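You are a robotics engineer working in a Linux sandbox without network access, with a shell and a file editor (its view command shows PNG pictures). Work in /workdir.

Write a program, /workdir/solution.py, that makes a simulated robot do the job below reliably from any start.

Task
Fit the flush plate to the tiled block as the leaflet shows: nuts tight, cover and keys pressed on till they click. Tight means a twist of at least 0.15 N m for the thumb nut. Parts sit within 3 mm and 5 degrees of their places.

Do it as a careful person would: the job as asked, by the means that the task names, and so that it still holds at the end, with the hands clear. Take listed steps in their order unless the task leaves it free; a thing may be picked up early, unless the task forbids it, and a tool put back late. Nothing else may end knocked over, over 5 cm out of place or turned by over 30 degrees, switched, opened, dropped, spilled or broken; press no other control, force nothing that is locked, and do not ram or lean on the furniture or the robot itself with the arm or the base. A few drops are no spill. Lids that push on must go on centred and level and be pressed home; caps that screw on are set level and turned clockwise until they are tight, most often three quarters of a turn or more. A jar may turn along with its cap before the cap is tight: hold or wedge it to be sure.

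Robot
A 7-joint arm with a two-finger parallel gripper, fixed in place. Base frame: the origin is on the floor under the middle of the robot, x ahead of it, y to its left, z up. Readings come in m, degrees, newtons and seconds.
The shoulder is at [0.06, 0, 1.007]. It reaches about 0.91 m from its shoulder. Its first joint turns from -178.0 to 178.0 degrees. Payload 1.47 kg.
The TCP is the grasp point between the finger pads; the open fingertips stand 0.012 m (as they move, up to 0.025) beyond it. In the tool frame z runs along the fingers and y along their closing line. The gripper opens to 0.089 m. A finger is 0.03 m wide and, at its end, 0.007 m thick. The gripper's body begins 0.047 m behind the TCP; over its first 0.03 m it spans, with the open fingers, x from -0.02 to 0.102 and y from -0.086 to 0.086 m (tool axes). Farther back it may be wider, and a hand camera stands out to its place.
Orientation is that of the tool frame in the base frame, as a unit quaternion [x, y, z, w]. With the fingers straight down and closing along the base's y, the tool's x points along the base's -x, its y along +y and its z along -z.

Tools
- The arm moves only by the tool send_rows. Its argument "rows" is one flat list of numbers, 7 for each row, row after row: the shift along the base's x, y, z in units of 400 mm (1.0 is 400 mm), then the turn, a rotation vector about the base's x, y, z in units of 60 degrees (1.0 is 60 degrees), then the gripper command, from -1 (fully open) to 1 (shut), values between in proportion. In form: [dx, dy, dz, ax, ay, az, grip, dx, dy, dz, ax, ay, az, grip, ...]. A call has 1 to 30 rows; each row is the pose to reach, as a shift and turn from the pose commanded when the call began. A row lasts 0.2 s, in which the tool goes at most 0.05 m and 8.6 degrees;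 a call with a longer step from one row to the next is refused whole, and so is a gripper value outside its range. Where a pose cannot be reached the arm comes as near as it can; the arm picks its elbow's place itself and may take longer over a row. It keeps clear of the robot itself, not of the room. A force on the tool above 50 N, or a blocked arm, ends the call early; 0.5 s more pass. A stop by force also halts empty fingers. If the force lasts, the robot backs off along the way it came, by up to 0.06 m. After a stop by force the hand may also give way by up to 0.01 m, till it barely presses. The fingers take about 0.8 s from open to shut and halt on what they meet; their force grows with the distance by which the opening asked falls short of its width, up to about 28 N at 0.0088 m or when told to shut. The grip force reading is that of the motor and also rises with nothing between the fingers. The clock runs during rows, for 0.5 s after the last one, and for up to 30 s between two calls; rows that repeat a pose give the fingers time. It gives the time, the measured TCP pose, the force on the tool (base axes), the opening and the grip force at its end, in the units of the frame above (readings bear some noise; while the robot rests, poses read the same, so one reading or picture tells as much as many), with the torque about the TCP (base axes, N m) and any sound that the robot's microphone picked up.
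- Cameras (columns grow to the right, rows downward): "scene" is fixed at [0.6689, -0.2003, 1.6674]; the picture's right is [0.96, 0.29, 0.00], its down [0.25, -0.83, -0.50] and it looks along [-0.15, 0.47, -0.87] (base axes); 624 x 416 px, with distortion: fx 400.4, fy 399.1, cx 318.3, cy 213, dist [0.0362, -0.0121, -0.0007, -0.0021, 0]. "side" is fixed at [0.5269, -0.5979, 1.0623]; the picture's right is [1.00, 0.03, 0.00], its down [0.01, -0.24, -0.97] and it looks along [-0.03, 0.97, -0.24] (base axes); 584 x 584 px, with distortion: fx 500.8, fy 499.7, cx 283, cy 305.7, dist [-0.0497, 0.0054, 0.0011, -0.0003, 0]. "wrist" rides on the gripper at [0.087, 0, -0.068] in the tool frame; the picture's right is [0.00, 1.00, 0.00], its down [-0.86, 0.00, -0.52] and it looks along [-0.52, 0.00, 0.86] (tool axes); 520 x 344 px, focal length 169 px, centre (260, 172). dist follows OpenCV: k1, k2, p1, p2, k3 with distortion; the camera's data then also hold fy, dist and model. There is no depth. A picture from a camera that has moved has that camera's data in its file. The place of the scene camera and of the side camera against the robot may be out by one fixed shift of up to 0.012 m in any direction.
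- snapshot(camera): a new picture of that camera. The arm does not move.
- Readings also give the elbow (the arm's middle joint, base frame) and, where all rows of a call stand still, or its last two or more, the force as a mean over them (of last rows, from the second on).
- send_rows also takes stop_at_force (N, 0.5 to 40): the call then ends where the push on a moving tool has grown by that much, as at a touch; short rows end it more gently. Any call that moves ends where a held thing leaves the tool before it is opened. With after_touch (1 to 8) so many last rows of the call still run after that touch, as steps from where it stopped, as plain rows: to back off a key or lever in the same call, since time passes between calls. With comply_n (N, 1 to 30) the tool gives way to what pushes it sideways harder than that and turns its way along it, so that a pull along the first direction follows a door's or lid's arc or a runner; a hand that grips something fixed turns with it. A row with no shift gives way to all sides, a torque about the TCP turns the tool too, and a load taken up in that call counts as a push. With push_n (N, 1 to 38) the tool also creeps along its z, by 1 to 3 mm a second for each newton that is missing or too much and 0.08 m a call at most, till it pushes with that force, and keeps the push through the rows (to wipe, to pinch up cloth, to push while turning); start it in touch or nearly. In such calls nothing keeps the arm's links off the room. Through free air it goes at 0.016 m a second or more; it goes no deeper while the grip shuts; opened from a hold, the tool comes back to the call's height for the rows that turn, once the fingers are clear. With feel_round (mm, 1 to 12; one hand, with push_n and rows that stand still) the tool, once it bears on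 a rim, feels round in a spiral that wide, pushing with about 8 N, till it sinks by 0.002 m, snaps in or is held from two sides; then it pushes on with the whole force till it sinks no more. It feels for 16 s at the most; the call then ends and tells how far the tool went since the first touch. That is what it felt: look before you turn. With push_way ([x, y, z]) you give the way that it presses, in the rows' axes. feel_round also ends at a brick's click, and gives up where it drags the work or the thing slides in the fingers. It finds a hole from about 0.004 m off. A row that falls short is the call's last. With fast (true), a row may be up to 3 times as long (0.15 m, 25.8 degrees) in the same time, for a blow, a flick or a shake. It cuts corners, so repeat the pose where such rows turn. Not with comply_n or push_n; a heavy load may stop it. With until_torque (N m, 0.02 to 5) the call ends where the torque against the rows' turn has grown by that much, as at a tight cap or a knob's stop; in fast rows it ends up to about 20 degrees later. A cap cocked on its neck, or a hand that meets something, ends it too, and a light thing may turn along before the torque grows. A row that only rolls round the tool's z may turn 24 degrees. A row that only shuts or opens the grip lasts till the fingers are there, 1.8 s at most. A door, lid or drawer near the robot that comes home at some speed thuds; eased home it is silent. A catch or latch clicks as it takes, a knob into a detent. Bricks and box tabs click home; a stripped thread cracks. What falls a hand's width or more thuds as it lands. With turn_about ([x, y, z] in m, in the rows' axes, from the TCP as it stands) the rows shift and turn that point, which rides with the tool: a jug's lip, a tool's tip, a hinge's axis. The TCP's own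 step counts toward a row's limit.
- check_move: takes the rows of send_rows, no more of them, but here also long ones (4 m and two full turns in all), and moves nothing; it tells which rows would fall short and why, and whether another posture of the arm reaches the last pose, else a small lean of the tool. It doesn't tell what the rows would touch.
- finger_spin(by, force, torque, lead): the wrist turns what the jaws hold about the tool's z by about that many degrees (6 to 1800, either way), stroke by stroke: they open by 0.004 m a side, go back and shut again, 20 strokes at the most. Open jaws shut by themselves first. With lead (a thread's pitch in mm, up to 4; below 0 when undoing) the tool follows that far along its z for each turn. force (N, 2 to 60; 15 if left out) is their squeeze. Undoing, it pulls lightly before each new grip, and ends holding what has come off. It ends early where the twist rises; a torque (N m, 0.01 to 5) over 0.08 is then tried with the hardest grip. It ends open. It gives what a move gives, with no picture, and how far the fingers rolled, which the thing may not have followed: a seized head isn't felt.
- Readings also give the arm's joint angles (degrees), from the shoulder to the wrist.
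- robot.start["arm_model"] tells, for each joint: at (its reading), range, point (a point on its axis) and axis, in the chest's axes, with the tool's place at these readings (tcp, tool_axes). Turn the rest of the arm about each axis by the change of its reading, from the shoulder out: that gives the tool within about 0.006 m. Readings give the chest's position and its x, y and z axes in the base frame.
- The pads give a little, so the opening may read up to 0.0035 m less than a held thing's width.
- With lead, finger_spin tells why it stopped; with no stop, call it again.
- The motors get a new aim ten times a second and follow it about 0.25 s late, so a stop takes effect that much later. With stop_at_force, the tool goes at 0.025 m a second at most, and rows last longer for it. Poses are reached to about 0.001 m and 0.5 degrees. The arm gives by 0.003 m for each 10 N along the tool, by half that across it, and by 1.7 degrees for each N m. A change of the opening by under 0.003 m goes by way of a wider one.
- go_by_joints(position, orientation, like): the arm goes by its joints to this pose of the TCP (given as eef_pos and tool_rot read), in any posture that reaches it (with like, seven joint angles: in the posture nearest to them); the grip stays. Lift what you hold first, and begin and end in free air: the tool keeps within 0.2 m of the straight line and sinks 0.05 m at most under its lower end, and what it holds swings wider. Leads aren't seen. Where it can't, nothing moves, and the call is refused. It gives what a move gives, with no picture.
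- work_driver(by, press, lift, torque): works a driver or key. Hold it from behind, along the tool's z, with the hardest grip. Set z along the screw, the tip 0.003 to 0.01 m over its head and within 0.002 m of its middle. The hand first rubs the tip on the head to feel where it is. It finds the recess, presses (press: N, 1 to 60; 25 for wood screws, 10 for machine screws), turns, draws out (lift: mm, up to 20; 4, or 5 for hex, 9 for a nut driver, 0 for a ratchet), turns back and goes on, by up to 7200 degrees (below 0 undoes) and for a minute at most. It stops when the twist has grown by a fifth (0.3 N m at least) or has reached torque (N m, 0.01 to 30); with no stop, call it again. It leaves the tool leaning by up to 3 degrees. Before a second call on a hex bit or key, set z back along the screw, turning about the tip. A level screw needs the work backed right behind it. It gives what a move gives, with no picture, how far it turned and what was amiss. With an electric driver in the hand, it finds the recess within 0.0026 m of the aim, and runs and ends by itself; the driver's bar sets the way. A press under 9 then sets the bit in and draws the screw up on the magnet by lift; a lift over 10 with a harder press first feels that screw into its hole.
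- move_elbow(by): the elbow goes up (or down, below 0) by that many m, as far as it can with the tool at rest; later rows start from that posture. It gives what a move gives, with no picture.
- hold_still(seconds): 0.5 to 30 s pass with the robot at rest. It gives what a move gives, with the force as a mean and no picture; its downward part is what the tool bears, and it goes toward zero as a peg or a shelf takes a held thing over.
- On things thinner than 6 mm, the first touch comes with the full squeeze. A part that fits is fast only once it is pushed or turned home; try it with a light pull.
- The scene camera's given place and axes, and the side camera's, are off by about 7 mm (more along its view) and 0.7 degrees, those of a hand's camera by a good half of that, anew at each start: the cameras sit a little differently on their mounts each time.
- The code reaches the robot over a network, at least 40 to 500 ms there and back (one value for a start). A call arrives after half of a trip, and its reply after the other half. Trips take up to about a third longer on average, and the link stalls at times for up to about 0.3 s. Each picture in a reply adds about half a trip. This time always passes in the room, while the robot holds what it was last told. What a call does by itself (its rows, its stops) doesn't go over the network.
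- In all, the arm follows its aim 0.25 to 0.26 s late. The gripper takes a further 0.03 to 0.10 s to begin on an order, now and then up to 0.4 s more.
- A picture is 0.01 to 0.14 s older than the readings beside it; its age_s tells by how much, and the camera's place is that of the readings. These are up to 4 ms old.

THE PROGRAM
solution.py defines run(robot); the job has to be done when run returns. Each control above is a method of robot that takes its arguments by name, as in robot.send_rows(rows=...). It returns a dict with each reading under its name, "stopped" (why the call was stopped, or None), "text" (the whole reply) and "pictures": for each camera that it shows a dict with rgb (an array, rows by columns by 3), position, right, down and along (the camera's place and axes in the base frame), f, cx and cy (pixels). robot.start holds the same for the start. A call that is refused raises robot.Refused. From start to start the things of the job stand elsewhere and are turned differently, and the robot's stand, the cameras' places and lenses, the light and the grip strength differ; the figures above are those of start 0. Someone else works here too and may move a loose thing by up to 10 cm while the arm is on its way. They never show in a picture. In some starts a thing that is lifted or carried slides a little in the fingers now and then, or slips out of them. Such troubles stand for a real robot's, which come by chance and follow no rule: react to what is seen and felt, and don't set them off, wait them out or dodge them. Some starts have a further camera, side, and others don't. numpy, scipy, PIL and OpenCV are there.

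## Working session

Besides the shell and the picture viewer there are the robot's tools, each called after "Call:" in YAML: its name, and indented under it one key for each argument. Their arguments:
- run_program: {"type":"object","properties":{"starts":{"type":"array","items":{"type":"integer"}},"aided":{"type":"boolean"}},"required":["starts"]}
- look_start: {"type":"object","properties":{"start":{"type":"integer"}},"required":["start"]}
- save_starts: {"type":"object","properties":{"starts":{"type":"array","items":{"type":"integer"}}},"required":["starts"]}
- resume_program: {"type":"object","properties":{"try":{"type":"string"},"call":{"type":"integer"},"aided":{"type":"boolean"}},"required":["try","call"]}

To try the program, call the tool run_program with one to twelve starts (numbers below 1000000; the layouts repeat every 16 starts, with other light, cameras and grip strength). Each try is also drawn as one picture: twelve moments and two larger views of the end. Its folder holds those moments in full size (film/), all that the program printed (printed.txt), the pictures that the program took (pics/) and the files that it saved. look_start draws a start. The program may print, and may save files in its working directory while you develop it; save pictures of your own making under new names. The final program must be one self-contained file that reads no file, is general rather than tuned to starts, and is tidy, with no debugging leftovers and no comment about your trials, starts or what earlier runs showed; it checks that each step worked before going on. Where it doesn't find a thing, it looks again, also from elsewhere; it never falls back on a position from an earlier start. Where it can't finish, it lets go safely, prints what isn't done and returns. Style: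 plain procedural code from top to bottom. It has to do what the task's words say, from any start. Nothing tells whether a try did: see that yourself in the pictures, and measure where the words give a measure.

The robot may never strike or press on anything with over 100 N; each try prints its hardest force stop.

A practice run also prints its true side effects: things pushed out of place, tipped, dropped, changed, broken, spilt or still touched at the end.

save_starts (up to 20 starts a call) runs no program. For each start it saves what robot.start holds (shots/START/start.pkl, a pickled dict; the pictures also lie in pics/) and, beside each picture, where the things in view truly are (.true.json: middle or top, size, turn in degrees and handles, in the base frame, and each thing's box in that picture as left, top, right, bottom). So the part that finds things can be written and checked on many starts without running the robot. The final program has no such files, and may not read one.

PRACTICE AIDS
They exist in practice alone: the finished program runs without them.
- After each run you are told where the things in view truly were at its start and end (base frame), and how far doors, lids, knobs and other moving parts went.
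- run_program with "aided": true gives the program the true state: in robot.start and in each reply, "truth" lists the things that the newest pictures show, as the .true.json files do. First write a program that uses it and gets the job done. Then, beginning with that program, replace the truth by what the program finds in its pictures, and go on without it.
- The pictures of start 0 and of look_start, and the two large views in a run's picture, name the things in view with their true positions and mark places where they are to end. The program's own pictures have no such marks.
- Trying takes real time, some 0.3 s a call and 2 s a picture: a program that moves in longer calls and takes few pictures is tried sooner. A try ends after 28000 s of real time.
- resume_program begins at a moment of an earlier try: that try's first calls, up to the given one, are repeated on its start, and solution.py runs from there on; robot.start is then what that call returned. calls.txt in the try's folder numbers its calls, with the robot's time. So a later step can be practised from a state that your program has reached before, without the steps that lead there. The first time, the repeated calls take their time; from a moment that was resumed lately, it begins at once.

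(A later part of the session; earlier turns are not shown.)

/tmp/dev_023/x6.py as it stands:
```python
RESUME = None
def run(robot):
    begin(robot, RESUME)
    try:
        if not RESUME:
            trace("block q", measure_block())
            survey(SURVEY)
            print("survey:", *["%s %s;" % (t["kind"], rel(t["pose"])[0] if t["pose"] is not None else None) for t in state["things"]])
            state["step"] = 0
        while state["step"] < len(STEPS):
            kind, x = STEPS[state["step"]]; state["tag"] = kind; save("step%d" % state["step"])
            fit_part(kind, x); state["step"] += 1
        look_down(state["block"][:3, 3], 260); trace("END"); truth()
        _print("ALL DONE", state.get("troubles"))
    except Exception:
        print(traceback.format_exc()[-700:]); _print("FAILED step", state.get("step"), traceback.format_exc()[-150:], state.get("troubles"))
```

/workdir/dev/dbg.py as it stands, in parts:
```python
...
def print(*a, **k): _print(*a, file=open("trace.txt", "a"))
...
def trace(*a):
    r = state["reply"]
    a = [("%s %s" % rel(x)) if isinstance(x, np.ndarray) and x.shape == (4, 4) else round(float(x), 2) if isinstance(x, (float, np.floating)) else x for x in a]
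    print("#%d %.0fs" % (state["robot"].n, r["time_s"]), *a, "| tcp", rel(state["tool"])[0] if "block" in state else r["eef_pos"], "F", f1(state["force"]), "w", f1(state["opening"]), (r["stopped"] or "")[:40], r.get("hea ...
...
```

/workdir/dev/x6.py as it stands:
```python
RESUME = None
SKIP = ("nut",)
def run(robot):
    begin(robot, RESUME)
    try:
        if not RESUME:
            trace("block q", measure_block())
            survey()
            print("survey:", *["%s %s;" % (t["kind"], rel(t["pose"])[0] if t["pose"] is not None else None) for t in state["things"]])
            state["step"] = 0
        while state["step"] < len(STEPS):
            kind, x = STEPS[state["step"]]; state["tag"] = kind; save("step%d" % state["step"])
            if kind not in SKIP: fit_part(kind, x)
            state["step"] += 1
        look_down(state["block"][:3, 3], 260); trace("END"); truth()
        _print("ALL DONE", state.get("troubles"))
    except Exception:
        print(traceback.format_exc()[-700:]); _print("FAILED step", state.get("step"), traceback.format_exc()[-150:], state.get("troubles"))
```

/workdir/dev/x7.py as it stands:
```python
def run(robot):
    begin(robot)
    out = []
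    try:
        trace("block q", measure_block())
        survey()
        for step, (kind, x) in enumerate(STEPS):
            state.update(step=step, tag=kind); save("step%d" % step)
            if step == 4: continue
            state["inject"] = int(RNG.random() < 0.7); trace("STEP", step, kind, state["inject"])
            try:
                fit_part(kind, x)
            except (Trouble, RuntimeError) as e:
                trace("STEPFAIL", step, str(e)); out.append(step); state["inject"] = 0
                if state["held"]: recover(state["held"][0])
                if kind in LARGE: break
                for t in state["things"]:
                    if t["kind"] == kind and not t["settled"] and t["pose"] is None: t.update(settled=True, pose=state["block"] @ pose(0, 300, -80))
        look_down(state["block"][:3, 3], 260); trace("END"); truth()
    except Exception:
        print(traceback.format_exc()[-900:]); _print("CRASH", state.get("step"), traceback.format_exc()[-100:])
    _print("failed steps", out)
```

Call:
run_program:
  starts: [48,49,51,54,55,56,59,60,61,62]
  aided: true

```text
start 48: the program ran to its end; ended at 758 s after 348 calls; force stops 0; side effects: none; picture: runs/025_start48/film.png
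truly, at the start (base frame, m): rocker middle [0.312, 0.517, 0.754], turned -143.0 degrees; push rod middle [0.778, 0.007, 0.747], turned -49.0 degrees; rocker middle [0.314, 0.367, 0.748], turned -150.0 degrees; push rod middle [0.7, -0.053, 0.747], turned -172.0 degrees; guide plate middle [0.177, 0.606, 0.754], turned -48.0 degrees; mounting frame middle [0.322, 0.659, 0.753], turned -48.0 degrees; thumb nut middle [0.839, 0.133, 0.745], turned -125.0 degrees; thumb nut middle [0.478, 0.161, 0.745], turned -78.0 degrees; cover plate middle [0.728, 0.233, 0.758], turned -45.0 degrees; large flush key middle [0.413, 0.263, 0.748], turned -126.0 degrees; small flush key middle [0.664, 0.067, 0.754], turned 81.0 degrees; rocker board middle [0.276, 0.618, 0.744], turned -48.0 degrees
truly, at the end (base frame, m): rocker middle [0.517, 0.403, 0.768], turned -45.0 degrees; push rod middle [0.778, 0.007, 0.747], turned -49.0 degrees; rocker middle [0.48, 0.439, 0.768], turned -45.0 degrees; push rod middle [0.51, 0.395, 0.779], turned 152.0 degrees; guide plate middle [0.492, 0.414, 0.789], turned -45.0 degrees; mounting frame middle [0.491, 0.414, 0.793], turned 135.0 degrees; thumb nut middle [0.839, 0.133, 0.745], turned -125.0 degrees; thumb nut middle [0.549, 0.356, 0.795], turned -89.0 degrees; cover plate middle [0.491, 0.414, 0.798], turned -45.0 degrees; large flush key middle [0.471, 0.434, 0.808], turned -45.0 degrees; small flush key middle [0.511, 0.394, 0.808], turned 135.0 degrees; tiled block middle [0.491, 0.414, 0.769], turned -45.0 degrees; rocker board middle [0.276, 0.618, 0.744], turned -48.0 degrees; key board middle [0.686, 0.191, 0.758], turned -45.0 degrees; flush plate leaflet middle [0.676, 0.655, 0.873], turned -48.0 degrees; teal mailer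 front wall middle [0.518, 0.497, 0.483], turned to 0.0 degrees (shut 90.0, open 0.0)
truly, parts that move: teal mailer front wall turns from 90 (shut) to 0 (open) degrees: 0 at the start, 0 to 0 on the way, 0 at the end; teal mailer right front ear turns from 90 (shut) to 0 (open) degrees: -0 at the start, -0 to -0 on the way, -0 at the end; teal mailer left front ear turns from 90 (shut) to 0 (open) degrees: -0 at the start, -0 to -0 on the way, -0 at the end
failed steps [6]

start 49: the program ran to its end; ended at 1160 s after 496 calls; force stops 0; side effects: none; picture: runs/025_start49/film.png
truly, at the start (base frame, m): rocker middle [0.319, 0.096, 0.748], turned -179.0 degrees; push rod middle [0.381, -0.4, 0.753], turned -8.0 degrees; rocker middle [0.349, -0.029, 0.748], turned -7.0 degrees; push rod middle [0.297, -0.569, 0.747], turned -79.0 degrees; guide plate middle [0.393, 0.24, 0.754], turned -88.0 degrees; mounting frame middle [0.538, 0.187, 0.753], turned -88.0 degrees; thumb nut middle [0.297, -0.365, 0.745], turned 27.0 degrees; thumb nut middle [0.377, -0.359, 0.751], turned 20.0 degrees; cover plate middle [0.53, -0.4, 0.758], turned -90.0 degrees; large flush key middle [0.334, -0.196, 0.748], turned -35.0 degrees; small flush key middle [0.545, -0.594, 0.748], turned -113.0 degrees; tiled block middle [0.49, -0.105, 0.769], turned -90.0 degrees; rocker board middle [0.476, 0.185, 0.744], turned -88.0 degrees
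truly, at the end (base frame, m): rocker middle [0.501, -0.131, 0.768], turned -89.0 degrees; push rod middle [0.484, -0.246, 0.761], turned -14.0 degrees; rocker middle [0.5, -0.079, 0.768], turned -90.0 degrees; push rod middle [0.489, -0.132, 0.779], turned 168.0 degrees; guide plate middle [0.49, -0.106, 0.789], turned -90.0 degrees; mounting frame middle [0.49, -0.105, 0.793], turned 90.0 degrees; thumb nut middle [0.297, -0.365, 0.745], turned 27.0 degrees; thumb nut middle [0.49, -0.187, 0.795], turned 40.0 degrees; cover plate middle [0.49, -0.105, 0.798], turned -90.0 degrees; large flush key middle [0.49, -0.076, 0.808], turned -90.0 degrees; small flush key middle [0.49, -0.133, 0.808], turned 90.0 degrees; tiled block middle [0.49, -0.105, 0.769], turned -90.0 degrees; rocker board middle [0.476, 0.185, 0.744], turned -88.0 degrees; flush plate leaflet middle [0.79, -0.159, 0.873], turned -95.0 degrees; key board middle [0.47, -0.4, 0.758], turned -90.0 degrees
failed steps [6]

start 51: the program ran to its end; ended at 918 s after 425 calls; force stops 0; side effects: none; picture: runs/025_start51/film.png
truly, at the start (base frame, m): rocker middle [0.264, 0.457, 0.754], turned 128.0 degrees; push rod middle [0.71, 0.008, 0.747], turned -40.0 degrees; rocker middle [0.306, 0.333, 0.748], turned -91.0 degrees; push rod middle [0.777, 0.004, 0.747], turned 149.0 degrees; guide plate middle [0.161, 0.602, 0.754], turned -47.0 degrees; mounting frame middle [0.305, 0.658, 0.753], turned -47.0 degrees; thumb nut middle [0.442, 0.188, 0.745], turned -89.0 degrees; thumb nut middle [0.565, 0.074, 0.745], turned -118.0 degrees; cover plate middle [0.728, 0.233, 0.758], turned -45.0 degrees; large flush key middle [0.564, 0.193, 0.754], turned -45.0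 degrees; small flush key middle [0.624, 0.109, 0.754], turned 87.0 degrees; tiled block middle [0.491, 0.414, 0.769], turned -45.0 degrees; key board middle [0.686, 0.191, 0.758], turned -45.0 degrees
truly, at the end (base frame, m): rocker middle [0.518, 0.402, 0.768], turned -45.0 degrees; push rod middle [0.473, 0.433, 0.779], turned -140.0 degrees; rocker middle [0.48, 0.44, 0.768], turned -45.0 degrees; push rod middle [0.51, 0.395, 0.779], turned -126.0 degrees; guide plate middle [0.491, 0.414, 0.789], turned -45.0 degrees; mounting frame middle [0.492, 0.413, 0.793], turned 135.0 degrees; thumb nut middle [0.549, 0.356, 0.795], turned -80.0 degrees; thumb nut middle [0.565, 0.074, 0.745], turned -118.0 degrees; cover plate middle [0.491, 0.414, 0.798], turned -45.0 degrees; large flush key middle [0.471, 0.434, 0.808], turned -45.0 degrees; small flush key middle [0.511, 0.394, 0.808], turned -45.0 degrees; tiled block middle [0.491, 0.414, 0.769], turned -45.0 degrees; key board middle [0.686, 0.191, 0.758], turned -45.0 degrees; rocker board middle [0.259, 0.615, 0.744], turned -47.0 degrees; flush plate leaflet middle [0.753, 0.582, 0.873], turned -41.0 degrees
failed steps []

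start 54: the program ran to its end; ended at 895 s after 458 calls; force stops 0; side effects: none; picture: runs/025_start54/film.png
truly, at the start (base frame, m): rocker middle [0.306, 0.364, 0.748], turned 34.0 degrees; push rod middle [0.566, 0.038, 0.747], turned -136.0 degrees; rocker middle [0.306, 0.501, 0.754], turned -31.0 degrees; push rod middle [0.521, 0.141, 0.75], turned -71.0 degrees; guide plate middle [0.18, 0.609, 0.754], turned -50.0 degrees; mounting frame middle [0.327, 0.657, 0.753], turned -50.0 degrees; thumb nut middle [0.681, -0.063, 0.745], turned -129.0 degrees; thumb nut middle [0.813, 0.029, 0.745], turned -172.0 degrees; cover plate middle [0.728, 0.233, 0.758], turned -45.0 degrees; large flush key middle [0.412, 0.271, 0.748], turned 170.0 degrees; small flush key middle [0.617, 0.139, 0.754], turned -45.0 degrees
truly, at the end (base frame, m): rocker middle [0.517, 0.402, 0.768], turned -45.0 degrees; push rod middle [0.505, 0.248, 0.761], turned 171.0 degrees; rocker middle [0.48, 0.439, 0.768], turned -45.0 degrees; push rod middle [0.509, 0.395, 0.779], turned 119.0 degrees; guide plate middle [0.491, 0.414, 0.789], turned -45.0 degrees; mounting frame middle [0.492, 0.414, 0.793], turned 135.0 degrees; thumb nut middle [0.681, -0.063, 0.745], turned -129.0 degrees; thumb nut middle [0.549, 0.356, 0.795], turned -139.0 degrees; cover plate middle [0.491, 0.414, 0.798], turned -45.0 degrees; large flush key middle [0.471, 0.434, 0.808], turned -45.0 degrees; small flush key middle [0.511, 0.394, 0.808], turned -45.0 degrees; tiled block middle [0.491, 0.414, 0.769], turned -45.0 degrees; rocker board middle [0.28, 0.617, 0.744], turned -50.0 degrees; key board middle [0.686, 0.191, 0.758], turned -45.0 degrees; flush plate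 leaflet middle [0.703, 0.626, 0.873], turned -45.0 degrees
failed steps [6, 10]

start 55: the program ran to its end; ended at 783 s after 418 calls; force stops 0; side effects: none; picture: runs/025_start55/film.png
truly, at the start (base frame, m): rocker middle [0.235, 0.316, 0.748], turned -123.0 degrees; push rod middle [0.539, 0.003, 0.747], turned 9.0 degrees; rocker middle [0.34, 0.266, 0.748], turned 158.0 degrees; push rod middle [0.627, -0.078, 0.747], turned 45.0 degrees; guide plate middle [0.186, 0.524, 0.754], turned -46.0 degrees; mounting frame middle [0.329, 0.581, 0.753], turned -46.0 degrees; thumb nut middle [0.719, -0.13, 0.745], turned -130.0 degrees; thumb nut middle [0.884, 0.016, 0.745], turned -24.0 degrees; cover plate middle [0.728, 0.163, 0.758], turned -45.0 degrees; large flush key middle [0.592, 0.087, 0.754], turned 137.0 degrees; small flush key middle [0.457, 0.168, 0.748], turned 39.0 degrees; tiled block middle [0.491, 0.343, 0.769], turned -45.0 degrees; rocker board middle [0.285, 0.539, 0.744], turned -46.0 degrees
truly, at the end (base frame, m): rocker middle [0.517, 0.332, 0.768], turned -45.0 degrees; push rod middle [0.472, 0.362, 0.779], turned -35.0 degrees; rocker middle [0.48, 0.368, 0.768], turned -45.0 degrees; push rod middle [0.509, 0.325, 0.779], turned 31.0 degrees; guide plate middle [0.491, 0.343, 0.789], turned -45.0 degrees; mounting frame middle [0.491, 0.342, 0.793], turned 135.0 degrees; thumb nut middle [0.719, -0.13, 0.745], turned -130.0 degrees; thumb nut middle [0.549, 0.285, 0.795], turned 28.0 degrees; cover plate middle [0.491, 0.343, 0.798], turned -45.0 degrees; large flush key middle [0.471, 0.364, 0.808], turned 135.0 degrees; small flush key middle [0.511, 0.323, 0.808], turned -45.0 degrees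; tiled block middle [0.491, 0.343, 0.769], turned -45.0 degrees; rocker board middle [0.285, 0.539, 0.744], turned -46.0 degrees; flush plate leaflet middle [0.695, 0.568, 0.873], turned -43.0 degrees; key board middle [0.686, 0.12, 0.758], turned -45.0 degrees
failed steps []

start 56: the program ran to its end; ended at 830 s after 411 calls; force stops 0; side effects: none; picture: runs/025_start56/film.png
truly, at the start (base frame, m): rocker middle [0.374, 0.231, 0.748], turned 98.0 degrees; push rod middle [0.608, -0.001, 0.747], turned 66.0 degrees; rocker middle [0.401, 0.389, 0.754], turned 170.0 degrees; push rod middle [0.442, -0.249, 0.753], turned 151.0 degrees; guide plate middle [0.411, 0.522, 0.754], turned -89.0 degrees; mounting frame middle [0.554, 0.465, 0.753], turned -89.0 degrees; thumb nut middle [0.582, -0.353, 0.745], turned -10.0 degrees; thumb nut middle [0.451, -0.379, 0.745], turned 65.0 degrees; cover plate middle [0.575, -0.151, 0.758], turned -90.0 degrees; large flush key middle [0.384, 0.155, 0.748], turned 170.0 degrees; small flush key middle [0.39, 0.038, 0.748], turned -164.0 degrees; rocker board middle [0.492, 0.465, 0.744], turned -89.0 degrees; tiled block middle [0.54, 0.145, 0.769], turned -90.0 degrees
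truly, at the end (base frame, m): rocker middle [0.525, 0.187, 0.762], turned -75.0 degrees; push rod middle [0.608, -0.001, 0.747], turned 66.0 degrees; rocker middle [0.401, 0.389, 0.754], turned 170.0 degrees; push rod middle [0.541, 0.119, 0.779], turned -80.0 degrees; guide plate middle [0.541, 0.144, 0.789], turned -90.0 degrees; mounting frame middle [0.54, 0.145, 0.793], turned -90.0 degrees; thumb nut middle [0.54, 0.063, 0.795], turned -8.0 degrees; thumb nut middle [0.451, -0.379, 0.745], turned 65.0 degrees; cover plate middle [0.54, 0.145, 0.798], turned -90.0 degrees; large flush key middle [0.537, 0.176, 0.794], turned -90.0 degrees; small flush key middle [0.54, 0.117, 0.808], turned -91.0 degrees; tiled block middle [0.54, 0.145, 0.769], turned -90.0 degrees; key board middle [0.515, -0.151, 0.758], turned -90.0 degrees; flush plate leaflet middle [0.84, 0.145, 0.873], turned -90.0 degrees; rocker board middle [0.492, 0.465, 0.744], turned -89.0 degrees
failed steps [0, 1, 6, 9]

start 59: the program ran to its end; ended at 903 s after 440 calls; force stops 0; side effects: none; picture: runs/025_start59/film.png
truly, at the start (base frame, m): rocker middle [0.188, 0.334, 0.748], turned -134.0 degrees; push rod middle [0.522, -0.042, 0.747], turned 112.0 degrees; rocker middle [0.291, 0.241, 0.748], turned -100.0 degrees; push rod middle [0.625, 0.321, 0.756], turned -29.0 degrees; guide plate middle [0.105, 0.531, 0.754], turned -47.0 degrees; mounting frame middle [0.25, 0.585, 0.753], turned -47.0 degrees; thumb nut middle [0.727, -0.026, 0.745], turned -131.0 degrees; thumb nut middle [0.661, -0.149, 0.745], turned -133.0 degrees; cover plate middle [0.658, 0.163, 0.758], turned -45.0 degrees; large flush key middle [0.718, -0.11, 0.748],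 turned 148.0 degrees; small flush key middle [0.393, 0.169, 0.748], turned 41.0 degrees; key board middle [0.615, 0.12, 0.758], turned -45.0 degrees; tiled block middle [0.421, 0.343, 0.769], turned -45.0 degrees
truly, at the end (base frame, m): rocker middle [0.446, 0.332, 0.768], turned -45.0 degrees; push rod middle [0.402, 0.36, 0.779], turned 98.0 degrees; rocker middle [0.41, 0.369, 0.768], turned -45.0 degrees; push rod middle [0.439, 0.324, 0.779], turned -99.0 degrees; guide plate middle [0.421, 0.342, 0.789], turned -45.0 degrees; mounting frame middle [0.421, 0.342, 0.793], turned 135.0 degrees; thumb nut middle [0.479, 0.285, 0.795], turned -97.0 degrees; thumb nut middle [0.661, -0.149, 0.745], turned -133.0 degrees; cover plate middle [0.421, 0.343, 0.798], turned -45.0 degrees; large flush key middle [0.4, 0.363, 0.808], turned -45.0 degrees; small flush key middle [0.441, 0.323, 0.808], turned -45.0 degrees; tiled block middle [0.421, 0.343, 0.769], turned -45.0 degrees; rocker board middle [0.204, 0.543, 0.744], turned -47.0 degrees; flush plate leaflet middle [0.628, 0.559, 0.873], turned -42.0 degrees; key board middle [0.615, 0.12, 0.758], turned -45.0 degrees
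failed steps []

start 60: the program ran to its end; ended at 1010 s after 512 calls; force stops 0; side effects: none; picture: runs/025_start60/film.png
truly, at the start (base frame, m): rocker middle [0.263, 0.318, 0.748], turned 170.0 degrees; push rod middle [0.783, 0.067, 0.747], turned 92.0 degrees; rocker middle [0.076, 0.478, 0.748], turned 33.0 degrees; push rod middle [0.751, 0.023, 0.747], turned 89.0 degrees; guide plate middle [0.156, 0.56, 0.754], turned -44.0 degrees; mounting frame middle [0.297, 0.621, 0.753], turned -44.0 degrees; thumb nut middle [0.719, 0.013, 0.745], turned -77.0 degrees; thumb nut middle [0.414, 0.139, 0.745], turned -120.0 degrees; cover plate middle [0.693, 0.198, 0.758], turned -45.0 degrees; large flush key middle [0.382, 0.225, 0.748], turned 169.0 degrees; small flush key middle [0.532, 0.032, 0.748], turned 36.0 degrees; tiled block middle [0.456, 0.378, 0.769], turned -45.0 degrees; key board middle [0.651, 0.156, 0.758], turned -45.0 degrees; rocker board middle [0.254, 0.577, 0.744], turned -44.0 degrees; flush plate leaflet middle [0.598, 0.661, 0.873], turned -50.0 degrees
truly, at the end (base frame, m): rocker middle [0.446, 0.404, 0.768], turned -45.0 degrees; push rod middle [0.227, 0.458, 0.753], turned 21.0 degrees; rocker middle [0.482, 0.367, 0.768], turned -45.0 degrees; push rod middle [0.704, 0.07, 0.767], turned 145.0 degrees; guide plate middle [0.456, 0.379, 0.789], turned -45.0 degrees; mounting frame middle [0.457, 0.379, 0.793], turned 135.0 degrees; thumb nut middle [0.718, 0.013, 0.745], turned -77.0 degrees; thumb nut middle [0.514, 0.32, 0.795], turned -126.0 degrees; cover plate middle [0.456, 0.378, 0.798], turned -45.0 degrees; large flush key middle [0.436, 0.399, 0.808], turned -45.0 degrees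; small flush key middle [0.476, 0.358, 0.808], turned -46.0 degrees; tiled block middle [0.456, 0.378, 0.769], turned -45.0 degrees; rocker board middle [0.254, 0.577, 0.744], turned -44.0 degrees; key board middle [0.651, 0.156, 0.758], turned -45.0 degrees; flush plate leaflet middle [0.598, 0.661, 0.873], turned -50.0 degrees
failed steps [6, 7]

start 61: the program ran to its end; ended at 1267 s after 505 calls; force stops 0; side effects: none; picture: runs/025_start61/film.png
truly, at the start (base frame, m): rocker middle [0.333, 0.458, 0.754], turned 74.0 degrees; push rod middle [0.694, 0.323, 0.752], turned -128.0 degrees; rocker middle [0.168, 0.464, 0.748], turned 61.0 degrees; push rod middle [0.564, 0.22, 0.747], turned 130.0 degrees; guide plate middle [0.217, 0.565, 0.754], turned -42.0 degrees; mounting frame middle [0.357, 0.632, 0.753], turned -42.0 degrees; thumb nut middle [0.737, -0.063, 0.745], turned 134.0 degrees; thumb nut middle [0.887, 0.069, 0.745], turned -102.0 degrees; cover plate middle [0.764, 0.198, 0.758], turned -45.0 degrees; large flush key middle [0.36, 0.334, 0.748], turned 147.0 degrees; small flush key middle [0.653, 0.104, 0.754], turned -45.0 degrees; key board middle [0.721, 0.156, 0.758], turned -45.0 degrees
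truly, at the end (base frame, m): rocker middle [0.516, 0.404, 0.768], turned -45.0 degrees; push rod middle [0.693, 0.322, 0.751], turned -129.0 degrees; rocker middle [0.553, 0.367, 0.768], turned -45.0 degrees; push rod middle [0.297, 0.471, 0.767], turned 32.0 degrees; guide plate middle [0.526, 0.378, 0.789], turned -45.0 degrees; mounting frame middle [0.526, 0.378, 0.793], turned 135.0 degrees; thumb nut middle [0.737, -0.063, 0.745], turned 134.0 degrees; thumb nut middle [0.585, 0.32, 0.795], turned -62.0 degrees; cover plate middle [0.527, 0.378, 0.798], turned -45.0 degrees; large flush key middle [0.505, 0.4, 0.805], turned 135.0 degrees; small flush key middle [0.656, 0.104, 0.754], turned -45.0 degrees; tiled block middle [0.527, 0.378, 0.769], turned -45.0 degrees; key board middle [0.721, 0.156, 0.758], turned -45.0 degrees; flush plate leaflet middle [0.742, 0.588, 0.873], turned -51.0 degrees; rocker board middle [0.315, 0.586, 0.744], turned -42.0 degrees; teal mailer front wall middle [0.553, 0.461, 0.483], turned to 0.0 degrees (shut 90.0, open 0.0)
truly, parts that move: teal mailer front wall turns from 90 (shut) to 0 (open) degrees: 0 at the start, 0 to 0 on the way, 0 at the end; teal mailer right front ear turns from 90 (shut) to 0 (open) degrees: -0 at the start, -0 to -0 on the way, -0 at the end; teal mailer left front ear turns from 90 (shut) to 0 (open) degrees: -0 at the start, -0 to -0 on the way, -0 at the end; teal mailer left outer wall turns from 90 (shut) to 0 (open) degrees: 0 at the start, 0 to 0 on the way, 0 at the end; teal mailer left inner wall turns from 90 (shut) to 0 (open) degrees: 0 at the start, 0 to 0 on the way, 0 at the end; teal mailer right inner wall turns from 90 (shut) to 0 (open) degrees: 0 at the start, 0 to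 0 on the way, 0 at the end
failed steps [6, 7, 9, 10]

start 62: the program ran to its end; ended at 1318 s after 590 calls; force stops 0; side effects: rod red on the floor; picture: runs/025_start62/film.png
truly, at the start (base frame, m): rocker middle [0.328, -0.185, 0.748], turned -158.0 degrees; push rod middle [0.305, -0.585, 0.747], turned -143.0 degrees; rocker middle [0.346, 0.045, 0.754], turned 73.0 degrees; push rod middle [0.427, -0.52, 0.753], turned 151.0 degrees; guide plate middle [0.355, 0.15, 0.754], turned -85.0 degrees; mounting frame middle [0.502, 0.104, 0.753], turned -85.0 degrees; thumb nut middle [0.363, -0.649, 0.745], turned 113.0 degrees; thumb nut middle [0.518, -0.693, 0.745], turned -49.0 degrees; cover plate middle [0.53, -0.5, 0.758], turned -90.0 degrees; large flush key middle [0.385, -0.412, 0.754], turned -90.0 degrees; small flush key middle [0.315, -0.275, 0.748], turned 94.0 degrees; rocker board middle [0.44, 0.099, 0.744], turned -85.0 degrees; tiled block middle [0.49, -0.205, 0.769], turned -90.0 degrees; fingertip towel middle [0.63, 0.361, 0.763], its own corners [[0.686, 0.345, 0.743], [0.642, 0.258, 0.743], [0.577, 0.272, 0.743], [0.708, 0.395, 0.743]], 27% lying open
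truly, at the end (base frame, m): rocker middle [0.501, -0.179, 0.768], turned -90.0 degrees; push rod middle [0.27, -0.073, 0.007], turned -1.0 degrees; rocker middle [0.501, -0.231, 0.768], turned -90.0 degrees; push rod middle [0.511, -0.05, 0.761], turned -77.0 degrees; guide plate middle [0.491, -0.204, 0.789], turned -90.0 degrees; mounting frame middle [0.49, -0.205, 0.793], turned 90.0 degrees; thumb nut middle [0.49, -0.287, 0.795], turned 123.0 degrees; thumb nut middle [0.518, -0.693, 0.745], turned -49.0 degrees; cover plate middle [0.49, -0.205, 0.798], turned -90.0 degrees; large flush key middle [0.49, -0.176, 0.808], turned -90.0 degrees; small flush key middle [0.49, -0.233, 0.808], turned 90.0 degrees; tiled block middle [0.49, -0.205, 0.769], turned -90.0 degrees; rocker board middle [0.44, 0.099, 0.744], turned -85.0 degrees; flush plate leaflet middle [0.79, -0.228, 0.873], turned -83.0 degrees; key board middle [0.47, -0.5, 0.758], turned -90.0 degrees; teal mailer front wall middle [0.567, -0.165, 0.483], turned to 0.0 degrees (shut 90.0, open 0.0)
truly, parts that move: teal mailer front wall turns from 90 (shut) to 0 (open) degrees: 0 at the start, 0 to 0 on the way, 0 at the end; teal mailer left front ear turns from 90 (shut) to 0 (open) degrees: -0 at the start, -0 to -0 on the way, -0 at the end; teal mailer right front ear turns from 90 (shut) to 0 (open) degrees: -0 at the start, -0 to -0 on the way, -0 at the end
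failed steps [6, 7]
```

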